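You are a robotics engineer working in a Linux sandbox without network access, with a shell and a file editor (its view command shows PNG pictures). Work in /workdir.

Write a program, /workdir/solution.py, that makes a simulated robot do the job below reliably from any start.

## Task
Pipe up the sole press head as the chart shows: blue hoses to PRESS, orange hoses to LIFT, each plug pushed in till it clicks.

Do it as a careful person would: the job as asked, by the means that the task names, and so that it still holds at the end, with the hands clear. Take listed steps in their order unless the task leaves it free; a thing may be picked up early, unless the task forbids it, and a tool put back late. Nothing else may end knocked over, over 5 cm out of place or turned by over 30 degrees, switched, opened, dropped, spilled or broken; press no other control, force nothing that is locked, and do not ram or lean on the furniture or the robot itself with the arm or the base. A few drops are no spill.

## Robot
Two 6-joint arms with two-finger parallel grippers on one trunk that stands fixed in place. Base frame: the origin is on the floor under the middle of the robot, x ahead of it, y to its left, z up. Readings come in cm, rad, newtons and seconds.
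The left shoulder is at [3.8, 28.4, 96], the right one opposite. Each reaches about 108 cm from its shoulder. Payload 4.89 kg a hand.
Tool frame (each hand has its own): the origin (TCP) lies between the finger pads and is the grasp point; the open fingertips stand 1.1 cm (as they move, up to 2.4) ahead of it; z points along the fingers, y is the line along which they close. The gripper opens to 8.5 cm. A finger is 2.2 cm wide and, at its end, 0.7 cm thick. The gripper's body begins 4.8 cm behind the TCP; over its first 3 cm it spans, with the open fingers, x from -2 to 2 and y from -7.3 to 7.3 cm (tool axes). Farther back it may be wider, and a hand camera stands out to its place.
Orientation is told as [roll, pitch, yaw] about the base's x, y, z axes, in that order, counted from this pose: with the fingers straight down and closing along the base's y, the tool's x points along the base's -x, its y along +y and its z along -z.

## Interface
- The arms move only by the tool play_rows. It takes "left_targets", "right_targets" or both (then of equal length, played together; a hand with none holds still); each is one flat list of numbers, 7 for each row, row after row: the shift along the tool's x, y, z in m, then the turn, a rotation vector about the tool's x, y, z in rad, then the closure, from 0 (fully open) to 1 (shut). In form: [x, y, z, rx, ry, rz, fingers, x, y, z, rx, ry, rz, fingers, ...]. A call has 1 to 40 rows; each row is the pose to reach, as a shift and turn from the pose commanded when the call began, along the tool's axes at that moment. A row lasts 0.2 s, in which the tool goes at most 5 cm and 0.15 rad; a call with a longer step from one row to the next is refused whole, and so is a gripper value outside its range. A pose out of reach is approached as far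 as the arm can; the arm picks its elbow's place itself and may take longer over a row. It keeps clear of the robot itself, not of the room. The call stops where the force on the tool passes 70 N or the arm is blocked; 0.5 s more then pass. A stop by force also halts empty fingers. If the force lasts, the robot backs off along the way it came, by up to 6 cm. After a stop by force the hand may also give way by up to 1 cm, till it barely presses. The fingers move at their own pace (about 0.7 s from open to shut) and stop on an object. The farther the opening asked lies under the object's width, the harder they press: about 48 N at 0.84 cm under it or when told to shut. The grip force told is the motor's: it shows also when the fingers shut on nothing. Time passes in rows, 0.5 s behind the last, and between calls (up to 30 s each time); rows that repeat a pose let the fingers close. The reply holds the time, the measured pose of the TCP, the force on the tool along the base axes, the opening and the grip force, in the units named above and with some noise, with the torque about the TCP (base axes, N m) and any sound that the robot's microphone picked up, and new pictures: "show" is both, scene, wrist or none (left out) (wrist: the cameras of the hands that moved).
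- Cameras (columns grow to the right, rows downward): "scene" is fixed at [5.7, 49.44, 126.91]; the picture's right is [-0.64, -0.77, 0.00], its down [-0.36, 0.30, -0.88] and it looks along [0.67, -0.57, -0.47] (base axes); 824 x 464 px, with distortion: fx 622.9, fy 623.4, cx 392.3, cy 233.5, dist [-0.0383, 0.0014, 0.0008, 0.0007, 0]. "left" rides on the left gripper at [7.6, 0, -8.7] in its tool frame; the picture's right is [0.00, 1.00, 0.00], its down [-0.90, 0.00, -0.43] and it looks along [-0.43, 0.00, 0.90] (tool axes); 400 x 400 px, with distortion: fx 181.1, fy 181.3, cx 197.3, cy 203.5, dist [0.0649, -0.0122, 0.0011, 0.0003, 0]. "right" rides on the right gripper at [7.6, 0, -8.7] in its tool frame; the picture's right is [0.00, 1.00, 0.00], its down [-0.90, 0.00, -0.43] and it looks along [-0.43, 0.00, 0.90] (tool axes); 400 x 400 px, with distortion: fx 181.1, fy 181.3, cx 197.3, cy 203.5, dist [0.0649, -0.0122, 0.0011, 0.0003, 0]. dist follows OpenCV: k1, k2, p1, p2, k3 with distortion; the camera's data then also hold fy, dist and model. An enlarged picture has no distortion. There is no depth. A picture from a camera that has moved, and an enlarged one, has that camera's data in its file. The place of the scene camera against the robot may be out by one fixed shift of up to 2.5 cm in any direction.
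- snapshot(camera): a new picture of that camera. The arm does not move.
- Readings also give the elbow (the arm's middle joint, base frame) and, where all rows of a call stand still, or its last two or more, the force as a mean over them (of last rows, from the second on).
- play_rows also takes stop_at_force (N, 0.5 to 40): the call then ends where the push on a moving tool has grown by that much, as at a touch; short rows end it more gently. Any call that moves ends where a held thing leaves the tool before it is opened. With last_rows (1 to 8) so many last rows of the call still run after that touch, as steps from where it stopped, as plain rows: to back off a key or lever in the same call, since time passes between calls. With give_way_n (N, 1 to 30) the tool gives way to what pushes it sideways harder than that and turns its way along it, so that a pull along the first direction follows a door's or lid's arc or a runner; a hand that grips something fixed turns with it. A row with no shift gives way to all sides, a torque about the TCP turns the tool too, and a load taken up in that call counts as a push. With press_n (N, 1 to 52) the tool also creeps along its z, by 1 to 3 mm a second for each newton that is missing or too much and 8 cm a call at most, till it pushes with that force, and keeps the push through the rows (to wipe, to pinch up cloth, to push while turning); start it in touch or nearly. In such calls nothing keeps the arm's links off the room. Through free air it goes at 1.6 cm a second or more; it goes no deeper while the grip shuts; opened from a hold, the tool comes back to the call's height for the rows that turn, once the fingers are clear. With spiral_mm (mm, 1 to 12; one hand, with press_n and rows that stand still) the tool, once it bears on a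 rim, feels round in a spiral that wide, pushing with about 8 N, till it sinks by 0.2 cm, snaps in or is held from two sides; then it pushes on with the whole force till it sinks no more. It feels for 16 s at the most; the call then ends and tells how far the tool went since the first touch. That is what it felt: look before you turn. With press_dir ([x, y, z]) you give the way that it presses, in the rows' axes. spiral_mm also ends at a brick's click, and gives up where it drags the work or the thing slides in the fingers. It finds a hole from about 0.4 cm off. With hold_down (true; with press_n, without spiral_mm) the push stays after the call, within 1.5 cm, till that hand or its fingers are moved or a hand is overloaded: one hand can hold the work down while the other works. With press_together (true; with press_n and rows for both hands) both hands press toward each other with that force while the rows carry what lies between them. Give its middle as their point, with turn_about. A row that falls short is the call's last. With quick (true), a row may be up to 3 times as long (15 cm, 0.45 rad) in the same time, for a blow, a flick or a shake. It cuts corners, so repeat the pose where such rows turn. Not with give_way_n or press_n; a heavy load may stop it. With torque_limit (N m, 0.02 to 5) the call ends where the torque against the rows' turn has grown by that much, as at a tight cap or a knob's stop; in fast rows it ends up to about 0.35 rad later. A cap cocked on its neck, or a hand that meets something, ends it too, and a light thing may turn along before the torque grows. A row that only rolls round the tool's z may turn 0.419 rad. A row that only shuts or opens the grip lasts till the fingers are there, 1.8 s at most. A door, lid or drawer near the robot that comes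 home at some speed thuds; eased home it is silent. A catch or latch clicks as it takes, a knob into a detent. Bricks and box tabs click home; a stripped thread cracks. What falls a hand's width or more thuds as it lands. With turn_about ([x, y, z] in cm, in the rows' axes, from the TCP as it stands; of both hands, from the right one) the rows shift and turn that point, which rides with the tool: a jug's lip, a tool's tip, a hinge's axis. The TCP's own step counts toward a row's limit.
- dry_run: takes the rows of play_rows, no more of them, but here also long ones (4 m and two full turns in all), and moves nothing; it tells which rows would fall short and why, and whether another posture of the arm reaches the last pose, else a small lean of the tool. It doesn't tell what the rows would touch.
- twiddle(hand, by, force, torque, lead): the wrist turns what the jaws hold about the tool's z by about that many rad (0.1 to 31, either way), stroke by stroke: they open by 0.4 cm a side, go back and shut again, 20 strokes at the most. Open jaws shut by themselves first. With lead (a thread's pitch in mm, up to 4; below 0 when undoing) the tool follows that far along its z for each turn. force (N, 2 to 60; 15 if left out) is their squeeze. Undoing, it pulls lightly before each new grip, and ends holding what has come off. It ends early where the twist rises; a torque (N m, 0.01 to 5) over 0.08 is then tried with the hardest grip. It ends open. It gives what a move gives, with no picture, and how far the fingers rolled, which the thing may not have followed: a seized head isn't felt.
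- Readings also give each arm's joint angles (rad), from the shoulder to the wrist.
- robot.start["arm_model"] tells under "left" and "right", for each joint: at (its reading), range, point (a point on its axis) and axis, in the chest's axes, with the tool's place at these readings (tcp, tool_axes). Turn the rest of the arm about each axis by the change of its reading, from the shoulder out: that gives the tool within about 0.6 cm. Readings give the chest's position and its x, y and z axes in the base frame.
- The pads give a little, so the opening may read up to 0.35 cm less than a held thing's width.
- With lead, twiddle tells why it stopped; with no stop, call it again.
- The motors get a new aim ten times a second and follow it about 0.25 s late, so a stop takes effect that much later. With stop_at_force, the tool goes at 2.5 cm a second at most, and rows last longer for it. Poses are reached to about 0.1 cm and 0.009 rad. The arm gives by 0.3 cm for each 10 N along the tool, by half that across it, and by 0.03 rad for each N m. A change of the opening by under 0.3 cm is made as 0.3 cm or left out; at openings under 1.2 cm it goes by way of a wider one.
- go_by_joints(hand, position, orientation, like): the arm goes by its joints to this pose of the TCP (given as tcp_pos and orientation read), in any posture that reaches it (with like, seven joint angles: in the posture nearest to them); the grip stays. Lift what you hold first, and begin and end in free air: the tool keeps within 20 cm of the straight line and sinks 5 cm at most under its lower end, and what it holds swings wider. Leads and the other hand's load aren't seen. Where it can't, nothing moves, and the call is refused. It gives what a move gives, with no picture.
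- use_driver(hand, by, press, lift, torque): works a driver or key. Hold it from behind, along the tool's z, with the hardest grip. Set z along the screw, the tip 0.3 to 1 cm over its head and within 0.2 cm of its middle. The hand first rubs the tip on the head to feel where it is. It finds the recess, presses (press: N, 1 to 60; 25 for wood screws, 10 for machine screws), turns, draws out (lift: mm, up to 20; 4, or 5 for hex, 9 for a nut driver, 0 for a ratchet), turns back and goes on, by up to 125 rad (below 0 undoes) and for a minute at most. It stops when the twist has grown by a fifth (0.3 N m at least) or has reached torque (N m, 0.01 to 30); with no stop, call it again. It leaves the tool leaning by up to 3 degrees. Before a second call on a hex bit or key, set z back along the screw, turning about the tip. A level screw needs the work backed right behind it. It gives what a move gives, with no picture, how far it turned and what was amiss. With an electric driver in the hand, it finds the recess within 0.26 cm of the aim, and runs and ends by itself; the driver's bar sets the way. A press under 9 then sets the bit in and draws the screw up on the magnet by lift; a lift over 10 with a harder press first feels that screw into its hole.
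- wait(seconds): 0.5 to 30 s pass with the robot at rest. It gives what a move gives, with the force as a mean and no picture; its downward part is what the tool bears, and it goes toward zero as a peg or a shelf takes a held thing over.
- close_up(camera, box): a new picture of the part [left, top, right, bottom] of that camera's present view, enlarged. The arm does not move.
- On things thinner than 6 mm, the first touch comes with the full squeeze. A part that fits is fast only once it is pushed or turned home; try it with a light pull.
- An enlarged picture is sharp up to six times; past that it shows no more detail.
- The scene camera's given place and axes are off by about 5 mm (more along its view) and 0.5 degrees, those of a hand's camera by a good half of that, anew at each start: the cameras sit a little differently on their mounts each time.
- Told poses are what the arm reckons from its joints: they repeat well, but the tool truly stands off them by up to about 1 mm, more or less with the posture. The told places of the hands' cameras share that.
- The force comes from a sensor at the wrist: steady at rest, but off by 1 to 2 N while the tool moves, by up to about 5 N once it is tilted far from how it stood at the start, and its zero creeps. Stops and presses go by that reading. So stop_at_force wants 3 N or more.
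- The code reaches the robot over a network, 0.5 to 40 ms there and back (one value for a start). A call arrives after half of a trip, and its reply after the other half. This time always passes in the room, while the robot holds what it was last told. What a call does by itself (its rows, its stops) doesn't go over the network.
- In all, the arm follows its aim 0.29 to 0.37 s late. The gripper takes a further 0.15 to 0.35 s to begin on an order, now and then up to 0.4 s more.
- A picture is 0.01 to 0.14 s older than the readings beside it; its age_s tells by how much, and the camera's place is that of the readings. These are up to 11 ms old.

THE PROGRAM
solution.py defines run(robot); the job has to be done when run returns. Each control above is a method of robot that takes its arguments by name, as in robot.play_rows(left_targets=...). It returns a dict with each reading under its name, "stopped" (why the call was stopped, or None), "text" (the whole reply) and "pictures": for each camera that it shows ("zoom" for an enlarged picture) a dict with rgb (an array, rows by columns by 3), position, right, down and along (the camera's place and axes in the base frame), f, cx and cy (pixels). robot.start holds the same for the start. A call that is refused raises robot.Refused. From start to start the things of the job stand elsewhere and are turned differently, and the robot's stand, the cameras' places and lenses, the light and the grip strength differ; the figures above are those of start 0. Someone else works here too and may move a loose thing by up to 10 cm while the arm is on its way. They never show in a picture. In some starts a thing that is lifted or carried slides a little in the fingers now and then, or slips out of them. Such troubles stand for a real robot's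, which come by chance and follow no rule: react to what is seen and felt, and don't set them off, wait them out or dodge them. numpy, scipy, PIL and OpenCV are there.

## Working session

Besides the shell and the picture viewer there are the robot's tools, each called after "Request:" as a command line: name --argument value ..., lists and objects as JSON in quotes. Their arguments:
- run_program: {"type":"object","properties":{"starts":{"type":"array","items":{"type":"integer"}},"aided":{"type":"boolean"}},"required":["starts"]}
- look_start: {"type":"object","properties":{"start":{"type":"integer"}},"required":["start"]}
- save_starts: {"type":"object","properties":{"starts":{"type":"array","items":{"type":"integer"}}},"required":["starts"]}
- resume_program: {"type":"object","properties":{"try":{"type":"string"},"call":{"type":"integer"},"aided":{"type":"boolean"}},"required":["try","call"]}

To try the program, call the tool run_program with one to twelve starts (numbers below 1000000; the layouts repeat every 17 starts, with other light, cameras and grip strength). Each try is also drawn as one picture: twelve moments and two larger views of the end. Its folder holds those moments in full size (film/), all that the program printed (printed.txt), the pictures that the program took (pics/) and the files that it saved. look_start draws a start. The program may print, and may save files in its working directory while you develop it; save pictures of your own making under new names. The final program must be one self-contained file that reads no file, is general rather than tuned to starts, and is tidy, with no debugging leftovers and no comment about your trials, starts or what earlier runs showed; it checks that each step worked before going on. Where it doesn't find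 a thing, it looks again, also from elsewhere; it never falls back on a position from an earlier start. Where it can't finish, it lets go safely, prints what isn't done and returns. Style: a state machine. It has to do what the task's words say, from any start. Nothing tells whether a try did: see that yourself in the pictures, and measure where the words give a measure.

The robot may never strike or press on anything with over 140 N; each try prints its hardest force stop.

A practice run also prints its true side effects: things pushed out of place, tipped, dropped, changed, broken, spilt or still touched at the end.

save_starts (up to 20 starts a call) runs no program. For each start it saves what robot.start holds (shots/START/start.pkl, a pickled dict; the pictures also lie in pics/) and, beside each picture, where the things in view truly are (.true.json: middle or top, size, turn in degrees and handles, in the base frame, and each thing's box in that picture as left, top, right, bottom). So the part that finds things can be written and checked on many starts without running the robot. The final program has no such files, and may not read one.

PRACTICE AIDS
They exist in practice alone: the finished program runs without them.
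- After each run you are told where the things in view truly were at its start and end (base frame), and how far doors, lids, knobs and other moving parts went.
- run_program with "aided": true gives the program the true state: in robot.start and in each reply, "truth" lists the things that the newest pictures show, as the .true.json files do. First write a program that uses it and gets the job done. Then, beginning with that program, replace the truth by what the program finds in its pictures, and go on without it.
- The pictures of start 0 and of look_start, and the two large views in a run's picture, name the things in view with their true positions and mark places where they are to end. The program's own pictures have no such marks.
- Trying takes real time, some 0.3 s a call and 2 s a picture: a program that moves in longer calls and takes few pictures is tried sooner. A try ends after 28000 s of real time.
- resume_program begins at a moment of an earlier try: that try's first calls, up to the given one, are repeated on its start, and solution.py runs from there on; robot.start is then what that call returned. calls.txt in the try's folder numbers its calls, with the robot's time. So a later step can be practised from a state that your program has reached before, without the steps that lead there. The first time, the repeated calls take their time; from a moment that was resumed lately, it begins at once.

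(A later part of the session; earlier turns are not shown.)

```bash
cd /workdir/src; sed -n 331,610p h_job.py
```

```text
                    for hand in holders}
            self.move({hand: [low.at_level(hand.aim.p[2]), low] for hand, low in lows.items()}, step=1.5)
        for hand in holders:
            self.fingers(hand, 4.5)

    # -- plugging in

    def ends(self, link):
        """(hand, socket, heading) for both ends of a link: the cylinder's from the side, the port from the front."""
        port, inlet = link
        side = min(sides_of(link), key=lambda side: sum(in_way(made, inlet, side) for made in self.done))
        outer = self.left if side > 0 else self.right
        return [(outer, inlet, -90 * outer.side), (self.other(outer), port, 10 * outer.side)]

    def over(self, hand, socket, heading, height):
        """The tool pose that holds the hand's plug upright with its tip at a height over a mouth."""
        return hand.holding(hand.head.world(SOCKETS[socket]) + (height + TIP[2]) * UP, heading)

    def tip(self, hand, socket):
        """Where the tip of a hand's plug is, from a mouth."""
        return (hand.pose @ hand.plug).world(TIP) - hand.head.world(SOCKETS[socket])

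    def side_by_side(self, apart):
        """Poses of both hands at the same height over the station."""
        across = level(self.near.side * 85) * apart / 2
        return {hand: hand.holding(self.station + 20 * UP + (across if hand is self.near else -across), self.heading(hand))
                for hand in self.hands}

    def gauging(self):
        """Poses of both hands in which the next plug is near its socket, and the other hand sees it from the side."""
        (outer, inlet, heading), (inner, port, inner_heading) = self.ends(self.link)
        if self.plugged:
            held = self.over(inner, port, inner_heading, 11)
            sight = -66 * outer.side
            eye = (held @ inner.plug).p - 24 * level(sight) + 4 * UP
            return {inner: held, outer: outer.eye_at(eye, leaning(sight, 62))}
        held = self.over(outer, (inlet[0], 'PRESS'), heading, 14)
        place = (held @ outer.plug).p + 15 * level(-135 * outer.side)
        return {outer: held, inner: inner.holding(place, -5 * outer.side)}

    def carry(self):
        """Choose the hose's link and bring both plugs over the head."""
        _, self.link = self.next_link(self.colour)
        DBG.log('link', self.link)
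        ways = {hand: [pose.shifted(3 * UP)] for hand, pose in self.gauging().items()}
        lower, upper = sorted(self.hands, key=lambda hand: hand.aim.p[2])
        if upper.aim.p[2] > lower.aim.p[2] + 12:
            level_poses = self.side_by_side(18)
            away = level(self.heading(lower)) * -8 + 6 * UP
            ways[lower][:0] = [lower.aim.shifted(away), level_poses[lower]]
            ways[upper][:0] = [upper.aim, level_poses[upper]]
        self.move(ways, step=2.5)
        return self.gauge

    def gauge(self):
        """Measure with the other hand's camera how the next plug sits in the fingers."""
        hand = self.ends(self.link)[len(self.plugged)][0]
        other = self.other(hand)
        for shift in (0, 2.5, -2.5):
            poses = self.gauging()
            self.go({hand: poses[hand].shifted(abs(shift) * UP), other: poses[other].shifted(shift * UP)}, step=2.5)
            tool = other.head @ hand.head.inverse() @ hand.pose
            view = self.look(other, (tool @ GRIP).world([0, 0, 0.5]), 4, tag='side')
            plug = gauge_plug(view, self.colour, tool, hand.width)
            DBG.gauge(self, hand, plug, tool)
            if plug:
                corner = plug.local(FINGER_CORNER)
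                if -0.7 < corner[2] < 2.0 and abs(corner[0]) < 1.4 and -22 < angle(plug.R[:, 2], UP) - SLANT < 15:
                    hand.plug = plug
                    return self.enter
        hand.plug = None
        raise Trouble('a plug sits badly in the fingers')

    def enter(self):
        """Set the next plug's stem into its mouth."""
        hand, socket, heading = self.ends(self.link)[len(self.plugged)]
        other = self.other(hand)
        ahead, aside = ((0, 0), (0, 0), (0.3, 0), (-0.3, 0), (0, 0.25), (0, -0.25))[self.troubles % 6]
        off = ahead * level(heading) + aside * level(heading + 90)
        way = [self.over(hand, socket, heading, height) for height in (10, 2)]
        if other.hold:
            clear = other.aim.shifted(way[0].p - hand.aim.p).at_level(self.world.head.p[2] + 17)
        else:
            clear = other.aim.back(6)
        self.move({hand: way, other: clear}, step=2)
        self.move({hand: self.over(hand, socket, heading, 0.7).shifted(off)}, step=0.7)
        self.look(hand, hand.head.world(SOCKETS[socket]) + 2 * UP, 3.5, tag='hover'); DBG.gauge(self, hand, None)
        self.rest_force = hand.force
        self.move({hand: self.over(hand, socket, heading, -1.0).shifted(off)}, step=0.2, stop_at_force=6)
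        DBG.log('enter', hand.name, socket, 'down', self.tip(hand, socket), hand.force - self.rest_force)
        touch = self.tip(hand, socket)[2]
        if touch > -0.3:
            down = [float(v) for v in hand.aim.R.T @ -UP]
            self.play({hand: [hand.aim] * 2}, press_n=8, spiral_mm=4, press_dir=down)
            DBG.log('  spiral', self.tip(hand, socket), hand.force - self.rest_force, self.reply['stopped'], self.reply['t'])
        tip = self.tip(hand, socket)
        if -1.25 < tip[2] < max(-0.3, touch - 0.18) and np.linalg.norm(tip[:2]) < 0.75:
            return self.push
        self.look(hand, hand.head.world(SOCKETS[socket]) + 2 * UP, 3.5, tag='missed')
        self.draw_out(hand)
        raise Trouble(f'the plug does not find socket {socket}')

    def draw_out(self, hand):
        """Lift a plug straight up out of its socket, in steps that take up the load slowly."""
        start = hand.pose
        for rise in np.arange(0, 6.1, 0.75):
            self.play({hand: [start.shifted(rise * UP)]}, loaded=True)
            if hand.pose.p[2] > start.p[2] + 2.5:
                break
        hand.aim = hand.pose

    def push(self):
        """Push the entered plug down in small steps till it clicks, and rock it where it binds."""
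        hand, socket, heading = end = self.ends(self.link)[len(self.plugged)]
        since = len(self.sounds) - 2
        if hand.plug.local(FINGER_CORNER)[2] > 1.2 and not self.heard('snap', since):
            depth = self.tip(hand, socket)[2]
            self.fingers(hand, 2.2)
            self.close_on(hand, socket, heading, depth)
        home = hand.pose.p
        rocks = [(30, 4), (30, -8), (30, 4), (39, -8), (39, 16), (39, -8), (47, 5), (47, -10), (47, 5)]
        for _ in range(28):
            force = hand.force - self.rest_force
            if self.heard('snap', since) or not rocks or self.tip(hand, socket)[2] < -STEM - 0.8:
                break
            aim = hand.aim.shifted((0.7 * (home - hand.pose.p) + 0.015 * force) * [1, 1, 0])
            if force[2] < rocks[0][0]:
                self.play({hand: [aim.shifted(-0.45 * UP)]}, loaded=True)
            else:
                stem = hand.plug @ Pose(TIP - [0, 0, 0.5], np.eye(3))
                rocked = aim @ stem @ Pose(np.zeros(3), turn([0, math.radians(rocks.pop(0)[1]), 0])) @ stem.inverse()
                home = home + rocked.p - aim.p
                self.play({hand: [aim.toward(rocked, (i + 1) / 4) for i in range(4)]}, loaded=True)
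            DBG.log('  push', self.tip(hand, socket), hand.force - self.rest_force, hand.width, len(rocks))
        self.move({hand: hand.pose}, loaded=True)
        if self.heard('snap', since):
            self.plugged.append(end)
            return self.let_go
        self.look(hand, hand.head.world(SOCKETS[socket]) + 2 * UP, 3.5, tag='nosnap'); DBG.gauge(self, hand, None)
        self.draw_out(hand)
        raise Trouble(f'the plug does not click in socket {socket}')

    def close_on(self, hand, socket, heading, depth):
        """Grip the plug that stands in a socket with its tip at a depth."""
        self.feel(hand, self.over(hand, socket, heading, depth), 8)
        self.fingers(hand, 0)
        if not 1.2 < hand.width < 1.8:
            self.fingers(hand, 2.8)
            raise Trouble(f'the fingers missed the plug in socket {socket}')
        hand.hold, hand.plug = 'upright', GRIP

    def let_go(self):
        """Leave a plug that is home."""
        hand = self.plugged[-1][0]
        self.fingers(hand, 2.6)
        self.move({hand: [hand.aim.back(14), hand.aim.back(18).shifted(9 * UP)]}, step=2.5)
        DBG.scene(self, 'in')
        if len(self.plugged) == 2:
            self.todo.remove(self.link)
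            self.done.append(self.link)
            self.link, self.plugged, self.troubles, self.failed_spots = None, [], 0, []
            self.go({hand: self.parked(hand)})
        return self.gauge if self.plugged else self.find

    def unplug(self):
        """Pull the hose's one plugged end out again, to hang it over the station."""
        hand, socket, heading = self.plugged[0]
        hand.opening = 3.0
        seated = self.over(hand, socket, heading, -STEM)
        self.move({hand: hand.way_to(seated.back(18).shifted(9 * UP)) + [seated.back(14), seated.back(6)]})
        self.close_on(hand, socket, heading, -STEM)
        self.draw_out(hand)
        self.plugged, self.span = [], HOSE_LENGTH
        self.near = hand
        self.station = self.choose_station()
        return self.hang

    # -- checking and recovering

    def inspect(self):
        """Look from three sides for a mouth that is bare though it was plugged, and make that link again."""
        at = self.world.at
        bare = []
        for hand, eye, R in ((self.left, at(-12, 2, 32), leaning(0, 30)), (self.left, at(6, 26, 34), leaning(-80, 32)),
                             (self.right, at(6, -26, 34), leaning(80, 32))):
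            hand.opening = 8.5
            self.go({hand: hand.eye_at(eye, R), self.other(hand): self.parked(self.other(hand))})
            view = self.look(hand, hand.head.world(MOUTHS), 3, tag='final')
            bare += [socket for socket, mouth in SOCKETS.items() if is_bare(view, hand.head.world(mouth))]
        self.go({hand: self.parked(hand) for hand in self.hands})
        DBG.log('bare', bare)
        enough = 1 if self.heard('pop', self.inspected) else 2
        self.inspected = len(self.sounds)
        bare = [socket for socket in bare if bare.count(socket) >= enough]
        loose = [link for link in self.done if any(socket in bare for socket in link)]
        if not loose:
            return self.find if self.todo else None
        self.link = loose[0]
        self.done.remove(self.link)
        self.todo.append(self.link)
        self.colour = COLOUR_OF[self.link[1][1]]
        self.plugged = [end for end in self.ends(self.link) if end[1] not in bare]
        self.repairs += 1
        if self.repairs > REPAIRS_ALLOWED:
            return None
        return self.unplug if self.plugged else self.find

    def again(self, state, trouble):
        """Count a trouble; the state to go on with, unless there have been too many."""
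        DBG.log('TROUBLE', trouble, self.troubles, [(h.name, h.hold, h.plug is not None, h.width) for h in self.hands], self.reply.get('t'))
        DBG.scene(self, 'trouble')
        self.trouble = trouble
        self.troubles += 1
        return state if self.troubles < TROUBLES_ALLOWED else self.give_up

    def withdraw(self, hand):
        """Take an empty hand back along its fingers till it is over the hoses, and park it."""
        hand.opening = max(hand.opening, 2.6)
        back = hand.aim.back(np.clip(self.world.bench + 24 - hand.aim.p[2], 4, 14))
        self.move({hand: [back, back.at_level(max(back.p[2], self.world.bench + 30))]}, step=2.5)
        self.go({hand: self.parked(hand)})

    def clear_hands(self):
        """Take empty hands away, and lift the ones that hold the hose out of the head."""
        for hand in self.hands:
            hand.aim = hand.pose
        for hand in self.hands:
            if self.world and not hand.hold and np.linalg.norm(hand.aim.p - self.parked(hand).p) > 2:
                self.withdraw(hand)
        for hand in self.hands:
            if hand.hold and self.world.over_head(hand.aim.p) and hand.aim.p[2] < self.world.head.p[2] + 14:
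                self.feel(hand, hand.aim.at_level(self.world.head.p[2] + 16).shifted(-4 * hand.aim.R[:, 2] * [1, 1, 0]), 12)

    def sort_out(self):
        """After a trouble, go on from who holds what."""
        self.clear_hands()
        holders = [hand for hand in self.hands if hand.hold]
        if not self.todo and not self.done:
            return self.survey
        if self.plugged:
            if holders and holders[0].plug and self.troubles % 6:
                return self.gauge
            self.lay_down()
            self.clear_hands()
            return self.unplug
        if len(holders) < 2:
            return self.hang if holders else self.find
        if any(self.world.over_head(hand.aim.p) for hand in holders):
            if all(hand.plug for hand in holders) and self.troubles % 6:
                return self.carry
            self.move(self.side_by_side(min(18, self.span - 4)), step=2.5)
        return self.carry if all(hand.plug for hand in holders) else self.pass_over

    def give_up(self):
        """Put the hose down, or failing that let it go where it is, and take the hands away."""
        releases = [functools.partial(self.fingers, hand, 4.5) for hand in self.hands]
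        for steps in ((self.clear_hands, self.lay_down), releases, (self.clear_hands,), (self.clear_hands,)):
            with contextlib.suppress(Trouble, self.robot.Refused):
                for step in steps:
                    step()
        return None

    def report(self):
        if not self.todo and not self.done:
            print(f'Nothing is piped up: {self.trouble}.')
        for port, (cylinder, use) in self.todo:
            print(f'Not done: port {port} to {cylinder} {use}.')


def run(robot):
    job, state = DBG.begin(robot)
    while state:
        DBG.save(job, state)
        try:
            state = state()
        except (Trouble, robot.Refused) as trouble:
            state = job.again(job.sort_out, trouble)
    job.report()
```

```bash
cd /workdir; ls runs | tail -20; cat dev/t3.py; cat dev/t1.py; cat dev/mont.py; cat dev/t5.py; cat dev/t9.py
```

```text
012_start0
013_start0
014_start0
014_start2
015_start0
015_start2
015_start5
015_start9
016_start1
016_start10
016_start11
016_start12
016_start13
016_start14
016_start3
016_start4
016_start6
016_start7
016_start8
016_start9
from t1 import *
j=job('015_start2')
for h in j.hands: h.hold='upright'
j.done=[(5,('B','LIFT'))]
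for hx in (68.5,73.5):
  for hy in (-5,5):
   for yaw in (-6,6):
    H=Pose([hx,hy,80.1],turn([0,0,math.radians(yaw)])); j.world=World(H)
    for h in j.hands: h.head=H; h.plug=GRIP
    for link in ((1,('A','PRESS')),(2,('B','PRESS')),(3,('A','LIFT')),(4,('C','PRESS')),(5,('B','LIFT')),(6,('C','LIFT'))):
        j.link=link
        for pl in ([],[1]):
            j.plugged=pl
            for h,p in j.gauging().items():
                if not all(h.arm.reaches(p.shifted(d*UP)) for d in(-2.5,3)): print(hx,hy,yaw,link,pl,h.name,h.arm.solve(p) and h.arm.solve(p)[:2])
        for h,so,he in j.ends(link):
            for ht in (-1.4,10):
                p=j.over(h,so,he,ht)
                if not h.arm.reaches(p): print('seat',hx,hy,yaw,link,h.name,ht,h.arm.solve(p) and h.arm.solve(p)[1])
    for j.near in j.hands:
        j.station=j.choose_station()
        for hand in j.hands:
            heading=j.near.side*(-20 if hand is j.near else 48)
            for aside, height in ((9, 19), (-9, 19), (8, 23), (-7, 16)):
                eye = j.station - 27 * level(heading) + aside * level(heading + 90) * j.near.side + height * UP
                p=hand.eye_at(eye, leaning(heading, 42))
                if not hand.arm.reaches(p): print('sight',hx,hy,yaw,hand.name,j.near.name,aside,hand.arm.solve(p)[:2])
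            hand.opening=4.5
            for dz in (-3,0,7):
              g=j.grip_on(hand,Pose(j.station+dz*UP,TOOL_ZERO),heading)
              if not g or angle((g@GRIP).R[:,0],-level(heading))>1: print('grip',hx,hy,yaw,hand.name,j.near.name,dz,g and angle((g@GRIP).R[:,0],-level(heading)))
import itertools
links=[(1,('A','PRESS')),(2,('B','PRESS')),(3,('A','LIFT')),(4,('C','PRESS')),(5,('B','LIFT')),(6,('C','LIFT'))]
for order in ('bbbooo','obbboo','ooobbb','bobobo','booobb'):
    j.todo=list(links); j.done=[]; out=[]
    for c in order:
        n,l=j.next_link({'b':'blue','o':'orange'}[c]); out.append((l[0],n,j.ends(l)[0][0].name[0])); j.todo.remove(l); j.done.append(l)
    print(order,out)
from ld import *
W=lambda p:World(Pose(p,np.eye(3)))
import pickle
class U(pickle.Unpickler):
    def persistent_load(self,k): return None if k=='robot' else globals()[k]
def job(run,call=None):
    f=sorted(glob.glob(f'/workdir/runs/{run}/d/state_*'))[-1]
    return U(open(f,'rb')).load()[0]
if __name__=='__main__':
  j=job('014_start2'); ims=[]
  for v in LD('014_start2/d/0[1357]?_bench*')[:8]+LD('014_start2/d/1[79][59]_bench*')+LD('014_start2/d/133_bench*'):
    s=1 if v.hand=='left' else -1
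    t=time.time(); b=Bench(v,j.world.at(11,s*34,0),25,j.world.hidden); sp=[x for c in ('blue','orange') for x in b.spots(c)]
    im=np.ascontiguousarray((b.rgb*(0.5+0.5*b.seen[...,None])).astype(np.uint8))
    for x in sp:
        p=((x.place-b.grid[0,0])[1::-1]*10); cv2.circle(im,tuple(p.astype(int)),7 if x.thick else 3,[(0,255,0),(255,255,0),0,(255,0,0)][x.doubt],2); cv2.line(im,tuple(p.astype(int)),tuple((p+x.way[1::-1]*12).astype(int)),(0,0,0),1)
    ims.append(im); print(v.name,len(sp),time.time()-t)
  show(ims,4,sc=0.75)
import sys, cv2, numpy as np
# usage: mont.py out cols scale files...
out,cols,sc=sys.argv[1],int(sys.argv[2]),float(sys.argv[3])
ims=[]
import os
for f in sys.argv[4:]:
    im=cv2.imread(f)
    if im is None: continue
    im=cv2.resize(im,None,fx=sc,fy=sc,interpolation=cv2.INTER_CUBIC if sc>1 else cv2.INTER_AREA)
    cv2.putText(im,os.path.basename(f)[:-4],(3,14),0,.5,(0,255,0),1); ims.append(im)
H=max(i.shape[0] for i in ims);W=max(i.shape[1] for i in ims)
ims=[cv2.copyMakeBorder(i,0,H-i.shape[0],0,W-i.shape[1],0) for i in ims]
while len(ims)%cols: ims.append(ims[0]*0)
cv2.imwrite('/workdir/view/'+out+'.png',np.vstack([np.hstack(ims[i:i+cols]) for i in range(0,len(ims),cols)]))
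from t1 import *
import re
def cases(run):
    V=LD(run+'/d/[0-9]*_[hp][ar][ne][g_]*'); V=[v for v in V if '_hang' in v.name or '_pre' in v.name]
    for i,v in enumerate(V):
        if '_pre' in v.name and '_hang' in V[i-1].name: yield V[i-2],V[i-1],v
def truth(v,p):
    t=[x for x in (v.d['truth'] or []) if 'plug' in x['name']]
    t=[x for x in t if np.linalg.norm(np.array(x['centre'])-p.p)<3]
    return t[0] if t else None
if __name__=='__main__':
  ims=[]
  for run in ('014_start0','014_start2'):
    j=job(run)
    for a,b,c in cases(run):
        near=Pose(*c.d['pose']).world([0,0,5]); col=c.d['colour']
        t0=time.time()
        f=find_hanging_plug([a,b],col,near,10,77)
        if not f: print(c.name,'none'); continue
        _,s2,m2=fit_plug([a,b],col,f,4)
        p,sc,m=fit_plug([a,b,c],col,f,8); t=truth(c,p)
        print(run,c.name,'s %.1f %.1f miss %.2f %.2f'%(s2,sc,m2,m),p.R[:,2],'tilt %.1f %.1f'%(angle(f.R[:,2],-UP),angle(p.R[:,2],-UP)), t and (t['tilt'],p.world([0,0,.7])-t['centre']),round(time.time()-t0,1))
        if c.name[:3] in('016','147','151','158','023','087'):
          for v in (a,b,c):
            im=draw(v,p); u=v.project(p.p); r=int(3.3*v.scale(p.p)); M=np.float32([[150/r,0,150-u[0]*150/r],[0,150/r,150-u[1]*150/r]])
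            ims.append(cv2.warpAffine(im,M,(300,300),flags=cv2.INTER_CUBIC))
  show(ims,6,sc=0.85)
from t1 import *
import pickle
src2=open('/workdir/src/f_plug.py').read().replace('score < 1.55','score < -9'); exec(src2)
rows=[]
for s in (1,3,4,6,7,8,9,10,11,12,13,14):
  for v in LD(f'016_start{s}/d/*_side_*'):
    p,R,w,true=pickle.load(open(f'/workdir/runs/016_start{s}/d/{v.name[:3]}_tool.pk','rb')); tool=Pose(p,R)
    if true is None: continue
    q=GRIP.inverse()@gauge_plug(v,v.d['colour'],tool,w); e=q.world([0,0,.7])-[0,0,.7]-true[0]
    rows.append((DBG.raw,s,v.name,true[0][0],true[0][2],e[0],e[2],np.degrees(turn_vector(q.R))[1],true[1]))
rows.sort()
for r in rows:
    if r[0]<1.9 or abs(r[5])>.25 or abs(r[6])>.3: print('%.2f %d %s true %.2f %.2f err %.2f %.2f tilt %.1f %s'%r)
a=np.array([r[3:7] for r in rows if r[0]>1.55]); print(len(a),np.median(a,0),a.std(0))
```

```bash
cd /workdir; grep -vE "push|candidate" runs/016_start9/log.txt | cut -c1-190 | sed -n 1,140p
```

```text
   0 #0 == survey call 0 t 0.00
   3 #1 head [68.51 -4.86 80.00]
   3 #1 == calibrate call 2 t 1.90
  14 #4 cal left (11 11 10) [68.49 -5.00 80.19] [-0.17 0.01 0.05] [-0.13 -0.24 0.43] 0.12
  30 #7 cal right (9 11 10) [68.47 -4.93 80.16] [0.11 0.03 0.29] [-0.19 -0.15 -0.08] 0.27
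  30 #7 == read_chart call 14 t 21.70
  39 #10 chart [117.38 -0.69 94.79] ((1 (A PRESS)) (2 (B PRESS)) (3 (A LIFT)) (4 (C PRESS)) (5 (B LIFT)) (6 (C LIFT)))
  42 #10 == find call 20 t 34.30
  50 #12 pick blue left 0.00 [91.10 14.90 74.78] True 33.00 [0.00 -0.00 -1.00]
  50 #12 == pick call 23 t 37.40
  57 #13   near ((12.00 [91.03 15.59 74.78])) [0.05 1.00 0.00]
  60 #13   touch 0.08 True [-0.20 0.70 1.30]
  63 #13   width 1.61 [0.19 0.20 0.61]
  70 #13 == hang call 30 t 53.80
  87 #13 == take call 32 t 61.30
 113 #16   pre [0.00 0.01 -0.00] [-0.02 0.07 -1.00] 6.40 0.04 tilt 44.28 aside 0.13
 119 #18   gauge right 1.61 None score None true ([-0.08 -0.01 -0.05] 4 3.76)
 119 #18   drop [-5.42 5.49 30.92]
 119 #18 == pass_over call 43 t 78.80
 137 #19 == take call 47 t 86.50
 158 #23   pre [0.01 -0.02 0.01] [-0.16 -0.02 -0.99] 6.45 0.05 tilt 35.14 aside 15.82
 163 #25   gauge left 1.56 None score None true ([0.09 0.03 0.10] 10 9.39)
 163 #25   drop [-3.34 -6.62 25.42]
 163 #25 == carry call 60 t 103.50
 163 #25 link (2 (B PRESS))
 174 #25 == gauge call 61 t 108.80
 179 #26   gauge right 1.61 ([-0.13 -0.04] -0.00) score 3.08 true ([-0.07 -0.03 0.01] 1 0.21)
 179 #26 == enter call 63 t 109.80
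 187 #27   gauge right 1.61 None score None true ([0.01 0.03 -0.05] 1 0.32)
 192 #27 enter right (B PRESS) down [0.05 0.02 -0.44] [0.40 0.20 -0.30]
 200 #27   heard snap t 119.90
 201 #27 == let_go call 73 t 120.80
 208 #28 == gauge call 76 t 124.80
 215 #29   gauge left 1.51 ([0.13 -0.04] 0.76) score 2.26 true ([0.06 -0.00 0.12] 1 0.30)
 215 #29 == enter call 78 t 126.80
 223 #30   gauge left 1.51 None score None true ([0.07 -0.04 0.04] 1 0.89)
 228 #30 enter left 2 down [-0.04 -0.01 -0.39] [1.30 -0.50 -0.30]
 236 #30   heard snap t 137.00
 238 #30 == let_go call 88 t 137.90
 244 #31 == find call 92 t 144.60
 251 #33 pick blue left 6.60 [65.67 27.62 74.38] False 28.50 [0.00 -0.00 -1.00]
 251 #33 == pick call 95 t 147.40
 256 #34   near ((18.60 [65.48 27.87 74.38]) (20.69 [65.48 27.87 74.38])) [-0.39 0.92 0.00]
 259 #34   touch 0.10 True [0.00 -0.10 1.70]
 262 #34   width 0.43 [-0.19 0.09 0.67]
 268 #34 == hang call 102 t 162.20
 285 #34 == take call 104 t 170.00
 322 #38   pre [-0.08 -0.01 0.06] [0.01 0.12 -0.99] 5.57 0.09 tilt 47.45 aside 0.32
 331 #40   gauge right 1.49 None score None true ([0.60 0.03 -0.28] 5 7.08)
 331 #40   drop [-4.00 4.78 26.22]
 331 #40 == pass_over call 117 t 190.60
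 350 #41 == hang call 121 t 197.90
 354 #41 == take call 122 t 199.30
 383 #45   pre [0.03 0.00 -0.01] [-0.07 -0.06 -1.00] 6.74 0.06 tilt 40.72 aside 0.13
 390 #47   gauge left 1.51 None score None true ([0.03 0.05 0.11] 5 5.35)
 390 #47   drop [-3.19 -6.14 26.39]
 390 #47 == carry call 135 t 216.70
 390 #47 link (1 (A PRESS))
 405 #47 == gauge call 136 t 222.40
 412 #48   gauge left 1.51 ([0.00 0.03] 0.00) score 2.91 true ([0.00 -0.04 0.14] 1 0.30)
 412 #48 == enter call 138 t 224.30
 421 #49   gauge left 1.51 None score None true ([-0.01 -0.03 0.17] 1 0.30)
 427 #49 enter left (A PRESS) down [0.00 -0.01 -0.42] [0.90 -0.10 0.20]
 434 #49   heard snap t 234.30
 437 #49 == let_go call 148 t 235.20
 445 #50 == gauge call 151 t 239.90
 452 #51   gauge right 1.49 ([0.71 -0.25] 9.67) score 2.39 true ([0.58 -0.05 -0.21] 2 0.17)
 452 #51 == enter call 153 t 241.90
 464 #52   gauge right 1.49 None score None true ([0.61 -0.06 -0.25] 7 9.74)
 469 #52 enter right 1 down [0.02 -0.01 -0.07] [-0.10 -0.10 -0.20]
 490 #52   spiral [-0.28 -0.06 -0.70] [-0.99 -0.49 7.23] stopped in row 2 (right hand): it sank and bears again, or is held from two sides; the commanded pose is now the measured one 257.50
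 500 #52   heard snap t 262.20
 501 #52 == let_go call 164 t 263.00
 508 #53 == find call 168 t 270.10
 514 #55 pick orange left 0.00 [73.20 14.38 74.78] True 33.00 [0.00 -0.00 -1.00]
 514 #55 == pick call 171 t 272.90
 519 #56   near ((12.00 [73.29 15.02 74.78]) (14.28 [73.29 15.02 74.78]) (16.27 [73.29 15.02 74.78])) [0.16 0.99 0.00]
 525 #56   touch 0.08 True [0.20 0.00 0.70]
 528 #56   width 1.61 [0.90 0.03 -0.06]
 533 #56 == hang call 178 t 286.40
 537 #56   heard pop t 287.70
 537 #56   short: stopped in row 4 (left hand): the force on the tool passed its limit at 90 N (the readings are from after the stop); the commanded pose is now the measured one ((left [72.6
 541 #56   heard thud t 289.20
 541 #56 TROUBLE an arm was stopped on its way 0 ((left flat False 1.56) (right None False 8.52)) 289.20
 542 #57 == sort_out call 181 t 289.20
 542 #57 == hang call 181 t 289.20
 558 #57 == take call 182 t 295.80
 587 #60   pre [-0.05 -0.05 0.04] [-0.02 0.07 -1.00] 6.57 0.05 tilt 44.26 aside 0.13
 596 #62   gauge right 1.61 None score None true ([-0.19 -0.01 -0.02] 5 3.90)
 596 #62   drop [-5.14 5.73 30.64]
 596 #62 == pass_over call 193 t 313.20
 615 #63 == take call 197 t 320.70
 633 #66   pre [-0.02 0.01 0.01] [-0.16 -0.01 -0.99] 6.82 0.04 tilt 34.62 aside 15.78
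 640 #68   gauge left 1.56 None score None true ([0.03 -0.04 0.05] 9 9.69)
 640 #68   drop [-3.56 -6.77 25.11]
 640 #68 == carry call 208 t 336.70
 640 #68 link (5 (B LIFT))
 656 #68 == gauge call 209 t 343.40
 662 #69   gauge left 1.56 ([-0.06 -0.03] 0.81) score 2.93 true ([-0.05 0.02 0.02] 0 0.09)
 662 #69 == enter call 211 t 345.30
 673 #70   gauge left 1.51 None score None true ([-0.05 0.05 0.04] 1 0.75)
 679 #70 enter left (B LIFT) down [0.01 0.03 -0.49] [-0.20 0.00 0.20]
 690 #70   heard snap t 355.90
 691 #70 == let_go call 221 t 356.80
 700 #71 == gauge call 224 t 360.60
 708 #72   gauge right 1.61 ([-0.23 0.01] -0.76) score 1.87 true ([-0.15 0.05 -0.05] 1 0.48)
 708 #72 == enter call 226 t 363.30
 717 #73   gauge right 1.61 None score None true ([-0.12 0.04 -0.05] 0 0.71)
 722 #73 enter right 5 down [0.09 -0.01 -0.51] [0.10 0.10 -1.30]
 730 #73   heard snap t 373.70
 731 #73 == let_go call 236 t 374.50
 738 #74 == find call 240 t 381.00
 738 #74 == inspect call 240 t 381.00
 752 #77 bare (1 3 4 6 (C PRESS) (C LIFT) 1 3 4 (A LIFT) (C PRESS) (C LIFT) 1 4 6 (A LIFT) (C PRESS) (C LIFT))
 752 #77 == unplug call 247 t 393.50
 768 #77   heard pop t 406.20
 771 #77 == hang call 255 t 407.10
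 820 #77 == take call 259 t 424.60
1068 #93 TROUBLE the hanging plug cannot be taken 0 ((left None False 4.56) (right None False 4.51)) 532.80
1069 #94 == sort_out call 302 t 532.80
1079 #94 == find call 306 t 542.30
1079 #94 == inspect call 306 t 542.30
1093 #97 bare (1 3 4 6 (A PRESS) (A LIFT) (C PRESS) (C LIFT) 1 3 4 (A PRESS) (A LIFT) (C PRESS) (C LIFT) 1 4 6 (A LIFT) (C PRESS) (C LIFT))
1093 #97 == find call 313 t 555.80
1105 #101 pick orange right 0.00 [93.97 -27.04 74.78] True 33.00 [0.00 0.00 -1.00]
1105 #101 == pick call 319 t 561.20
1110 #102   near ((12.00 [94.01 -27.51 74.78]) (14.31 [94.01 -27.51 74.78]) (16.32 [94.01 -27.51 74.78])) [0.15 -0.99 0.00]
1114 #102   touch 0.08 True [0.20 0.90 0.50]
1116 #102   width 1.61 [0.57 0.87 -0.19]
1121 #102 == hang call 326 t 575.10
1137 #102 == take call 327 t 581.80
1170 #105   pre [0.02 -0.03 -0.02] [-0.09 -0.02 -1.00] 5.82 0.05 tilt 39.52 aside 0.22
1177 #107   gauge left 1.39 None score None true None
1177 #107   drop [-3.72 -7.03 30.50]
1177 #107 == pass_over call 338 t 603.10
1197 #108 == take call 342 t 610.60
1227 #111   pre [0.00 -0.00 0.03] [0.00 0.13 -0.99] 5.90 0.02 tilt 45.11 aside 0.32
1234 #113   gauge right 1.51 None score None true None
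1234 #113   drop [-2.46 7.54 25.70]
1234 #113 == carry call 353 t 630.10
```

```bash
cd /workdir; sed -n '/#77 == hang/,/#94 == sort/p' runs/016_start9/log.txt | cut -c1-160; grep -vE "push" runs/016_start9/log.txt | sed -n '/#113 == carry/,$p' | cut -c1-160 | head -70; cd dev; python3 mont.py m 6 0.55 ../runs/016_start9/d/07[89]_*.jpg ../runs/016_start9/d/08*_*.jpg ../runs/016_start9/d/09[0-3]_*.jpg
```

```text
 771 #77 == hang call 255 t 407.10
 820 #77 == take call 259 t 424.60
 848 #79   candidate [-4.00 -0.37 -0.33] [0.17 0.35 -0.92] 3.55 0.03
 855 #80   candidate [-4.00 -0.32 -0.39] [0.17 0.36 -0.92] 3.44 0.02
 862 #81   candidate [-3.97 -0.31 -0.39] [0.18 0.36 -0.92] 3.55 0.02
 883 #83   candidate [-4.02 -0.39 4.46] [0.15 0.35 -0.93] 4.50 0.02
 885 #83   candidate [-3.00 -1.17 15.00] [-0.35 0.16 -0.92] 1.21 0.62
 893 #84   candidate [-4.02 -0.33 4.40] [0.15 0.35 -0.92] 4.35 0.01
 894 #84   candidate [-1.98 0.85 15.94] [-0.58 -0.34 -0.74] -0.21 0.39
 902 #85   candidate [-3.98 -0.25 4.34] [0.15 0.35 -0.92] 4.32 0.02
 930 #88   candidate [0.98 -16.15 0.33] [-0.03 0.31 -0.95] 1.43 0.00
 931 #88   candidate [-8.27 -15.28 8.22] [-0.19 -0.01 -0.98] -2.22 0.73
 942 #89   candidate [-9.29 -14.63 6.54] [0.06 0.48 -0.88] -0.89 0.80
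 975 #91   candidate [-3.90 -0.21 -0.86] [0.13 0.37 -0.92] 4.25 0.02
 976 #91   candidate [0.30 -16.13 -0.41] [0.90 0.30 -0.30] 2.26 0.03
 976 #91   candidate [-12.59 6.46 10.73] [0.03 0.06 -1.00] 0.57 0.05
 978 #91   candidate [-7.77 -14.72 14.85] [-0.73 -0.48 -0.49] -1.02 0.44
 979 #91   candidate [18.04 3.81 13.77] [-0.09 -0.11 -0.99] 3.48 0.43
 980 #91   candidate [-12.34 -14.67 16.55] [0.09 -0.77 -0.63] 0.09 0.27
 982 #91   candidate [-12.60 -8.47 18.96] [-0.92 -0.18 -0.35] -0.84 0.66
 996 #92   candidate [-3.84 -0.05 -0.98] [0.13 0.38 -0.92] 3.90 0.03
 997 #92   candidate [0.99 -16.03 -0.35] [-0.13 0.18 -0.97] 2.36 0.02
 999 #92   candidate [-11.52 -5.41 18.60] [-0.40 0.85 -0.35] -2.57 0.03
1000 #92   candidate [-9.76 -14.69 20.34] [-0.63 -0.01 -0.78] 0.00 0.35
1002 #92   candidate [-7.37 -6.54 18.48] [0.02 0.17 -0.99] -1.57 0.72
1004 #92   candidate [-11.69 -15.13 19.53] [-0.14 0.12 -0.98] 0.04 0.39
1020 #93   candidate [-3.82 -0.03 -0.99] [0.13 0.38 -0.91] 4.01 0.00
1022 #93   candidate [-9.00 -14.71 9.03] [-0.16 0.02 -0.99] -2.11 0.70
1024 #93   candidate [-13.59 -6.73 11.29] [-0.01 0.14 -0.99] -0.71 0.18
1026 #93   candidate [-13.99 -13.85 13.08] [-0.06 0.09 -0.99] 1.05 0.56
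1027 #93   candidate [-0.93 -3.80 16.61] [0.40 0.16 -0.90] -0.09 0.49
1029 #93   candidate [-8.25 -15.31 17.95] [-0.64 -0.55 -0.53] 0.00 0.52
1068 #93 TROUBLE the hanging plug cannot be taken 0 ((left None False 4.56) (right None False 4.51)) 532.80
1069 #94 == sort_out call 302 t 532.80
1234 #113 == carry call 353 t 630.10
1234 #113 link (3 (A LIFT))
1251 #113 == gauge call 354 t 636.20
1255 #114   gauge left 1.39 ([-0.10 -0.16] 0.00) score 2.90 true None
1255 #114 == enter call 356 t 637.30
1270 #115   gauge left 1.39 None score None true None
1279 #115 enter left (A LIFT) down [-0.02 0.02 -0.35] [0.10 -0.50 0.30]
1293 #115   heard snap t 647.70
1296 #115 == let_go call 366 t 648.50
1309 #116 == gauge call 369 t 652.50
1320 #117   gauge right 1.44 ([0.03 0.09] 2.30) score 2.61 true None
1320 #117 == enter call 371 t 655.50
1332 #118   gauge right 1.44 None score None true None
1338 #118 enter right 3 down [0.08 -0.03 -0.45] [0.10 -0.40 -3.40]
1348 #118   heard snap t 665.80
1349 #118 == let_go call 381 t 666.60
1356 #119 == find call 385 t 673.70
1367 #123 pick blue left 12.00 [78.71 21.95 74.78] True 33.00 [0.00 -0.00 -1.00]
1367 #123 == pick call 391 t 679.90
1372 #124   near ((12.00 [78.56 21.72 74.78]) (13.95 [78.56 21.72 74.78]) (15.66 [78.56 21.72 74.78])) [0.49 -0.87 0.00]
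1375 #124   touch 0.09 True [0.30 0.40 0.40]
1377 #124   width 1.39 [0.40 0.64 -0.05]
1382 #124 == hang call 398 t 693.50
1390 #124 == take call 399 t 696.90
1419 #126   candidate [-5.03 -0.41 -0.44] [-0.12 0.37 -0.92] 3.26 0.22
1428 #127   candidate [-5.08 0.02 -0.94] [-0.12 0.38 -0.92] 3.38 0.39
1439 #128   candidate [-5.62 -0.32 -0.88] [-0.14 0.37 -0.92] 4.65 0.04
1447 #129   pre [0.01 -0.04 0.01] [-0.13 0.37 -0.92] 4.71 0.04 tilt 55.40 aside 3.83
1453 #131   gauge right 1.39 None score None true ([0.11 0.03 -0.04] 23 23.11)
1453 #131   drop [1.68 6.09 31.35]
1453 #131 == pass_over call 414 t 722.50
1474 #132 == take call 418 t 730.20
1493 #134   candidate [-1.61 0.01 0.73] [0.41 -0.48 -0.78] 2.50 0.03
1499 #135   candidate [-1.60 0.01 0.72] [0.44 -0.45 -0.78] 2.29 0.04
1505 #136   candidate [-1.47 -0.05 0.53] [0.41 -0.47 -0.78] 2.33 0.02
1553 #142   candidate [-1.73 -15.37 -1.77] [0.35 0.83 -0.43] 3.06 0.20
1586 #146   candidate [-1.82 -0.44 0.04] [0.44 -0.46 -0.77] 2.14 0.00
1588 #146   candidate [-15.13 0.43 15.93] [0.28 -0.32 -0.91] -1.11 0.47
1590 #146   candidate [-17.72 6.11 16.92] [0.24 0.12 -0.96] 0.29 0.07
1599 #147   candidate [-1.68 -0.45 0.00] [0.43 -0.47 -0.77] 2.18 0.00
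1601 #147   candidate [-11.22 1.54 13.63] [0.51 -0.29 -0.81] -1.18 0.16
1607 #148   candidate [-1.63 -0.53 -0.11] [0.48 -0.47 -0.74] 1.97 0.03
1609 #148   candidate [-13.55 8.89 13.72] [-0.18 -0.08 -0.98] 1.43 0.65
1611 #148   candidate [-11.85 1.93 12.87] [-0.98 -0.03 -0.22] -1.29 0.07
1627 #148   short: None ((right [75.62 20.93 108.98] [76.54 23.02 81.08] [0.80 0.30 -0.10]))
1630 #148 TROUBLE an arm was stopped on its way 0 ((left None False 4.51) (right upright True 1.39)) 809.40
1631 #149 == sort_out call 461 t 809.40
1640 #149 == hang call 463 t 813.00
1643 #149 == take call 464 t 814.40
1660 #151   candidate [-1.74 -0.70 -0.42] [0.41 -0.49 -0.77] 2.84 0.04
1667 #152   candidate [-1.53 -0.80 -0.66] [0.45 -0.47 -0.76] 2.56 0.02
1672 #153   candidate [-1.68 -0.66 -0.45] [0.47 -0.47 -0.75] 2.46 0.03
1711 #159   candidate [-2.71 -14.57 -0.96] [0.65 0.41 -0.64] 2.85 0.34
1715 #160   candidate [-1.17 -15.74 -2.09] [0.07 1.00 -0.03] 3.62 0.04
1719 #161   candidate [-0.22 -17.19 -2.89] [0.14 0.98 -0.14] 3.28 0.27
1744 #163   candidate [-1.75 -0.72 -0.51] [0.38 -0.48 -0.79] 2.43 0.02
1746 #163   candidate [-10.94 9.34 14.49] [-0.35 -0.16 -0.92] -0.70 0.04
1748 #163   candidate [-15.40 0.30 15.77] [0.52 -0.28 -0.81] -0.91 0.51
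1756 #164   candidate [-1.56 -0.83 -0.70] [0.41 -0.46 -0.79] 2.14 0.01
1760 #165   candidate [-1.61 -0.79 -0.57] [0.44 -0.46 -0.77] 2.21 0.01
1762 #165   candidate [-13.69 8.89 13.64] [-0.17 -0.08 -0.98] 0.91 0.60
1775 #165   short: None ((right [75.60 20.70 108.99] [76.54 23.02 81.08] [0.70 -0.10 0.40]))
1778 #165 TROUBLE an arm was stopped on its way 1 ((left None False 4.51) (right upright True 1.37)) 892.00
1778 #166 == sort_out call 507 t 892.00
1785 #166 == hang call 509 t 895.70
1788 #166 == take call 510 t 897.10
1808 #168   candidate [-1.64 -0.72 -0.76] [0.37 -0.49 -0.79] 3.26 0.02
1813 #169   candidate [-1.43 -0.82 -1.00] [0.43 -0.47 -0.78] 2.77 0.04
1818 #170   candidate [-1.42 -0.83 -1.03] [0.41 -0.47 -0.78] 2.84 0.02
1856 #176   candidate [-1.71 -15.00 -1.76] [0.73 -0.01 -0.68] 1.96 0.13
```

View /workdir/view/m.png

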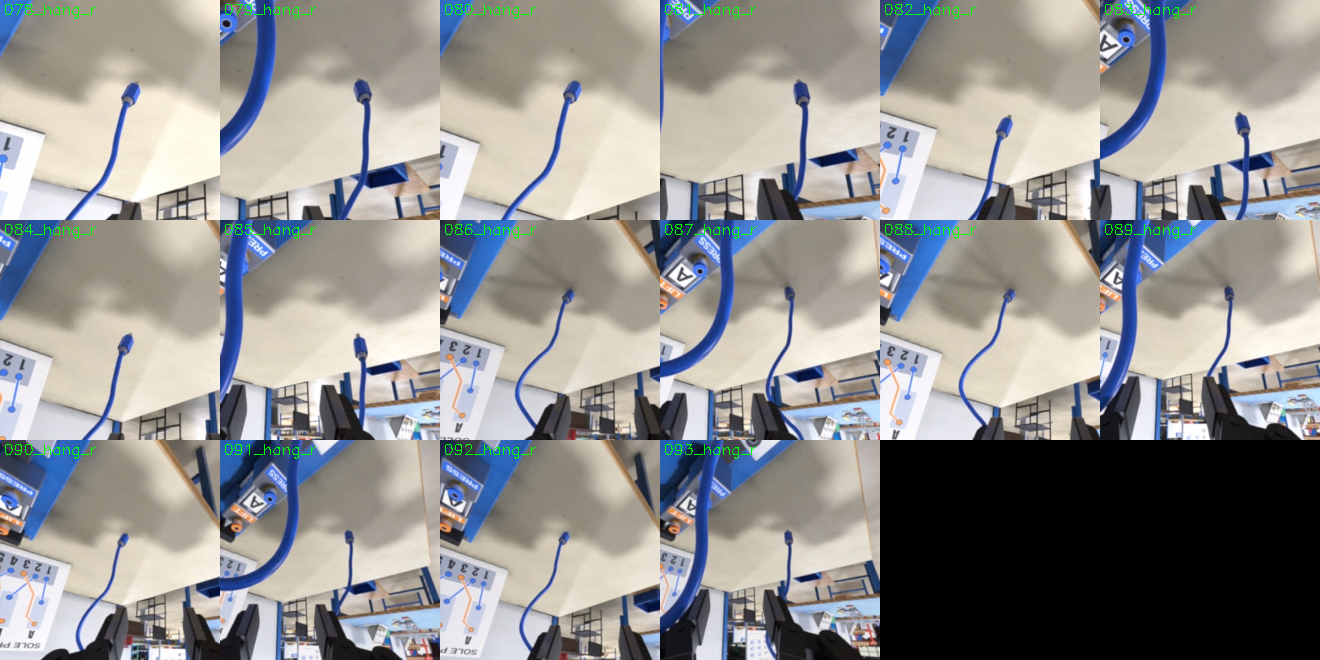

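```bash
cd /workdir; grep -vE "push|candidate|gauge|enter|snap|let_go" runs/016_start1/log.txt | cut -c1-170 | sed -n 8,90p; ls runs/016_start1/film | head -20; ls runs/016_start1/d/*_s.jpg | head -40 | xargs -n1 basename | tr '\n' ' '
```

```text
  46 #10 == find call 20 t 36.50
  53 #12 pick blue left 0.00 [65.90 26.86 74.56] True 33.00 [0.00 -0.00 -1.00]
  53 #12 == pick call 23 t 38.50
  59 #13   near ((12.00 [66.03 27.33 74.56]) (14.28 [66.03 27.33 74.56]) (16.27 [66.03 27.33 74.56])) [0.46 0.89 0.00]
  62 #13   touch -0.14 True [0.20 0.30 0.70]
  65 #13   width 1.58 [0.15 0.27 0.03]
  70 #13 == hang call 30 t 52.40
  83 #13 == take call 31 t 58.20
 116 #16   pre [-0.08 -0.25 0.23] [-0.07 0.07 -1.00] 5.67 0.23 tilt 40.85 aside 0.14
 122 #18   drop [-3.72 6.22 31.57]
 122 #18 == pass_over call 42 t 77.80
 140 #19 == take call 46 t 85.60
 160 #22   pre [-0.08 0.02 0.07] [0.01 -0.17 -0.99] 6.43 0.04 tilt 46.80 aside 0.62
 166 #24   drop [-2.69 -7.22 25.83]
 166 #24 == carry call 57 t 101.50
 166 #24 link (2 (B PRESS))
 196 #27 TROUBLE a plug sits badly in the fingers 0 ((left upright True 1.55) (right upright False 1.35)) 112.50
 198 #28 == sort_out call 65 t 112.50
 208 #28 == pass_over call 66 t 117.20
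 226 #29 == take call 70 t 123.50
 493 #45 TROUBLE the hanging plug cannot be taken 1 ((left None False 4.55) (right None False 4.52)) 261.70
 494 #46 == sort_out call 113 t 261.70
 503 #46 == find call 117 t 271.80
 509 #48 pick blue right 0.00 [81.08 -23.20 74.56] True 33.00 [0.00 0.00 -1.00]
 509 #48 == pick call 120 t 273.90
 514 #49   near ((12.00 [81.17 -23.55 74.56]) (14.27 [81.17 -23.55 74.56]) (16.24 [81.17 -23.55 74.56])) [-0.05 -1.00 0.00]
 517 #49   touch -0.13 True [-0.50 0.60 1.70]
 520 #49   width 1.58 [-0.34 0.23 0.17]
 524 #49 == hang call 127 t 290.00
 541 #49 == take call 129 t 297.60
 574 #52   pre [0.01 -0.02 -0.03] [0.00 -0.09 -1.00] 6.25 0.10 tilt 45.37 aside 0.20
 580 #54   drop [-5.47 -5.66 30.41]
 580 #54 == pass_over call 140 t 317.70
 600 #55 == take call 144 t 325.40
 623 #59   pre [0.03 -0.02 -0.01] [-0.16 0.03 -0.99] 6.47 0.04 tilt 34.56 aside 0.57
 628 #61   drop [-3.02 6.67 24.66]
 628 #61 == carry call 157 t 344.70
 628 #61 link (2 (B PRESS))
 684 #63   spiral [0.08 0.09 -0.73] [-0.15 -0.84 7.19] stopped in row 2 (right hand): it sank and bears again, or is held from two sides; the commanded pose is now the me
 746 #66   spiral [0.04 0.07 -0.40] [-0.25 0.56 7.54] stopped in row 2 (left hand): it sank and bears again, or is held from two sides; the commanded pose is now the meas
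 767 #67 == find call 191 t 413.20
 773 #69 pick orange left 0.00 [75.52 29.16 74.56] True 33.00 [0.00 -0.00 -1.00]
 773 #69 == pick call 194 t 417.00
 777 #70   near ((12.00 [75.64 29.50 74.56]) (14.30 [75.64 29.50 74.56]) (16.29 [75.64 29.50 74.56])) [0.36 0.93 0.00]
 780 #70   touch -0.12 True [0.00 0.30 1.00]
 783 #70   width 1.58 [0.21 0.38 0.10]
 788 #70 == hang call 201 t 430.70
 802 #70 == take call 202 t 436.80
 837 #73   pre [0.00 0.01 -0.02] [-0.07 0.03 -1.00] 5.77 0.05 tilt 40.69 aside 0.11
 846 #75   drop [-3.67 6.79 31.12]
 846 #75 == pass_over call 213 t 457.70
 870 #76 == take call 217 t 465.60
 893 #79   pre [-0.01 0.01 -0.01] [-0.02 -0.14 -0.99] 6.42 0.07 tilt 44.47 aside 0.26
 900 #81   drop [-2.97 -7.29 26.12]
 900 #81 == carry call 228 t 481.70
 900 #81 link (5 (B LIFT))
1016 #87 == find call 262 t 529.60
1022 #89 pick orange right 0.00 [92.15 -24.35 74.56] True 33.00 [0.00 0.00 -1.00]
1022 #89 == pick call 265 t 532.50
1028 #90   near ((12.00 [92.10 -24.81 74.56]) (14.19 [92.10 -24.81 74.56]) (16.10 [92.10 -24.81 74.56])) [-0.27 -0.96 0.00]
1032 #90   touch -0.12 True [-0.70 0.40 0.90]
1035 #90   width 1.58 [-0.68 0.27 0.10]
1039 #90 == hang call 272 t 547.30
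1060 #90 == take call 274 t 555.50
1096 #93   pre [0.05 -0.09 -0.06] [-0.08 -0.04 -1.00] 6.95 0.04 tilt 41.63 aside 0.04
1107 #95   drop [-3.97 -6.82 30.78]
1107 #95 == pass_over call 285 t 575.50
1132 #96 == take call 289 t 583.40
1155 #99   pre [-0.03 -0.00 0.00] [-0.01 0.15 -0.99] 5.59 0.03 tilt 44.95 aside 0.34
1161 #101   drop [-2.33 7.25 26.04]
1161 #101 == carry call 300 t 599.20
1161 #101 link (3 (A LIFT))
1297 #107 == find call 332 t 644.80
1303 #109 pick blue left 1.00 [81.03 20.54 74.56] True 33.00 [0.00 -0.00 -1.00]
1303 #109 == pick call 335 t 647.70
1308 #110   near ((13.00 [80.91 20.50 74.56]) (15.18 [80.91 20.50 74.56]) (17.08 [80.91 20.50 74.56])) [-0.18 0.98 0.00]
1311 #110   touch -0.16 True [-0.40 -0.10 1.00]
1315 #110   width 1.58 [-0.16 0.26 0.13]
1318 #110 == hang call 342 t 661.60
1338 #110 == take call 344 t 670.60
1370 #113   pre [0.03 0.01 -0.04] [0.15 -0.12 -0.98] 5.38 0.08 tilt 43.08 aside 0.01
1376 #115   drop [-1.47 7.64 30.47]
1376 #115 == pass_over call 355 t 691.60
00_0s.png
01_58s.png
02_108s.png
03_166s.png
04_297s.png
05_437s.png
06_611s.png
07_697s.png
08_823s.png
09_979s.png
10_1122s.png
11_1202s.png
019_pass_s.jpg 028_trouble_s.jpg 029_pass_s.jpg 046_trouble_s.jpg 055_pass_s.jpg 064_in_s.jpg 067_in_s.jpg 076_pass_s.jpg 084_in_s.jpg 087_in_s.jpg 096_pass_s.jpg 104_in_s.jpg 107_in_s.jpg 116_pass_s.jpg 133_trouble_s.jpg 149_trouble_s.jpg 166_in_s.jpg 169_in_s.jpg 182_pass_s.jpg 190_in_s.jpg 193_in_s.jpg 204_trouble_s.jpg 215_trouble_s.jpg 226_trouble_s.jpg 
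```

```bash
cd /workdir; grep -l "no longer there" runs/*/log.txt; grep -h "slipped" runs/*/log.txt | head; tail -5 runs/016_start1/calls.txt | cut -c1-300; cat runs/016_start6/printed.txt | tail -5; ls runs/016_start6
```

```text
646 1195.9 s play_rows
647 1197.2 s play_rows
648 1199.1 s play_rows
649 1200.6 s play_rows
650 1202.0 s play_rows
calls.txt
d
film
film.png
log.txt
pics
printed.txt
solution.py
```

```bash
cd /workdir/dev; D=../runs/016_start1/d; python3 mont.py m 3 0.6 $D/019_*.jpg $D/046_*s.jpg $D/107_*s.jpg $D/116_*s.jpg $D/133_*s.jpg $D/149_*s.jpg $D/182_*s.jpg $D/193_*s.jpg $D/226_*s.jpg; grep -vE "push|candidate|gauge|enter|snap|let_go" ../runs/016_start1/log.txt | cut -c1-170 | sed -n 90,140p
```

```text
1376 #115 == pass_over call 355 t 691.60
1394 #116 == take call 359 t 699.50
1537 #132   short: None ((right [75.13 24.78 108.79] [76.36 28.02 80.86] [-0.50 0.80 -0.30]))
1539 #132 TROUBLE an arm was stopped on its way 0 ((left None False 4.49) (right upright True 1.58)) 780.10
1541 #133 == sort_out call 399 t 780.10
1549 #133 == hang call 401 t 783.90
1552 #133 == take call 402 t 785.40
1678 #148   short: None ((right [75.16 24.89 108.84] [76.36 28.02 80.86] [-0.40 1.20 -0.50]))
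1681 #148 TROUBLE an arm was stopped on its way 1 ((left None False 4.49) (right upright True 1.58)) 862.00
1682 #149 == sort_out call 440 t 862.00
1690 #149 == hang call 442 t 865.80
1693 #149 == take call 443 t 867.30
1782 #161   pre [-0.14 0.08 0.10] [-0.23 0.29 -0.93] 7.22 0.08 tilt 31.57 aside 18.68
1791 #163   drop [-6.30 -2.52 28.32]
1791 #163 == carry call 477 t 928.70
1791 #163 link (1 (A PRESS))
1838 #165   spiral [0.05 0.01 -0.81] [-0.33 0.24 6.63] stopped in row 2 (left hand): it sank and bears again, or is held from two sides; the commanded pose is now the mea
1886 #168   spiral [0.11 0.01 -0.81] [-0.01 -0.20 7.01] stopped in row 2 (right hand): it sank and bears again, or is held from two sides; the commanded pose is now the m
1897 #169 == find call 508 t 982.10
1909 #175 pick orange right 17.00 [70.59 -21.08 74.56] True 33.00 [0.00 0.00 -1.00]
1909 #175 == pick call 517 t 991.50
1913 #176   near ((17.00 [70.64 -21.53 74.56]) (19.22 [70.64 -21.53 74.56]) (21.16 [70.64 -21.53 74.56])) [-0.09 -1.00 0.00]
1915 #176   touch -0.12 True [-0.60 1.10 1.20]
1917 #176   width 1.58 [-0.65 0.67 0.44]
1920 #176 == hang call 524 t 1006.60
1932 #176 == take call 526 t 1014.20
1955 #179   pre [-0.01 0.01 -0.03] [0.00 -0.10 -1.00] 6.75 0.04 tilt 45.34 aside 0.20
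1965 #181   drop [-5.63 -5.67 30.73]
1965 #181 == pass_over call 537 t 1034.20
1981 #182 == take call 541 t 1042.20
1996 #185   pre [-0.04 -0.00 0.04] [-0.17 0.02 -0.99] 6.59 0.04 tilt 35.13 aside 15.83
2001 #187   drop [-3.05 6.80 25.00]
2001 #187 == carry call 552 t 1058.40
2001 #187 link (6 (C LIFT))
2081 #192   spiral [-0.01 0.05 -0.43] [0.29 0.48 7.00] None 1108.30
2097 #193 == find call 588 t 1124.90
2119 #203 TROUBLE no hose is in sight and in reach 4 ((left None False 8.51) (right None False 8.51)) 1141.70
2120 #204 == sort_out call 604 t 1141.70
2124 #204 == find call 608 t 1149.70
2146 #214 TROUBLE no hose is in sight and in reach 9 ((left None False 8.51) (right None False 8.51)) 1167.80
2147 #215 == sort_out call 624 t 1167.80
2150 #215 == find call 628 t 1175.70
2171 #225 TROUBLE no hose is in sight and in reach 14 ((left None False 8.51) (right None False 8.51)) 1191.30
2172 #226 == give_up call 644 t 1191.30
```

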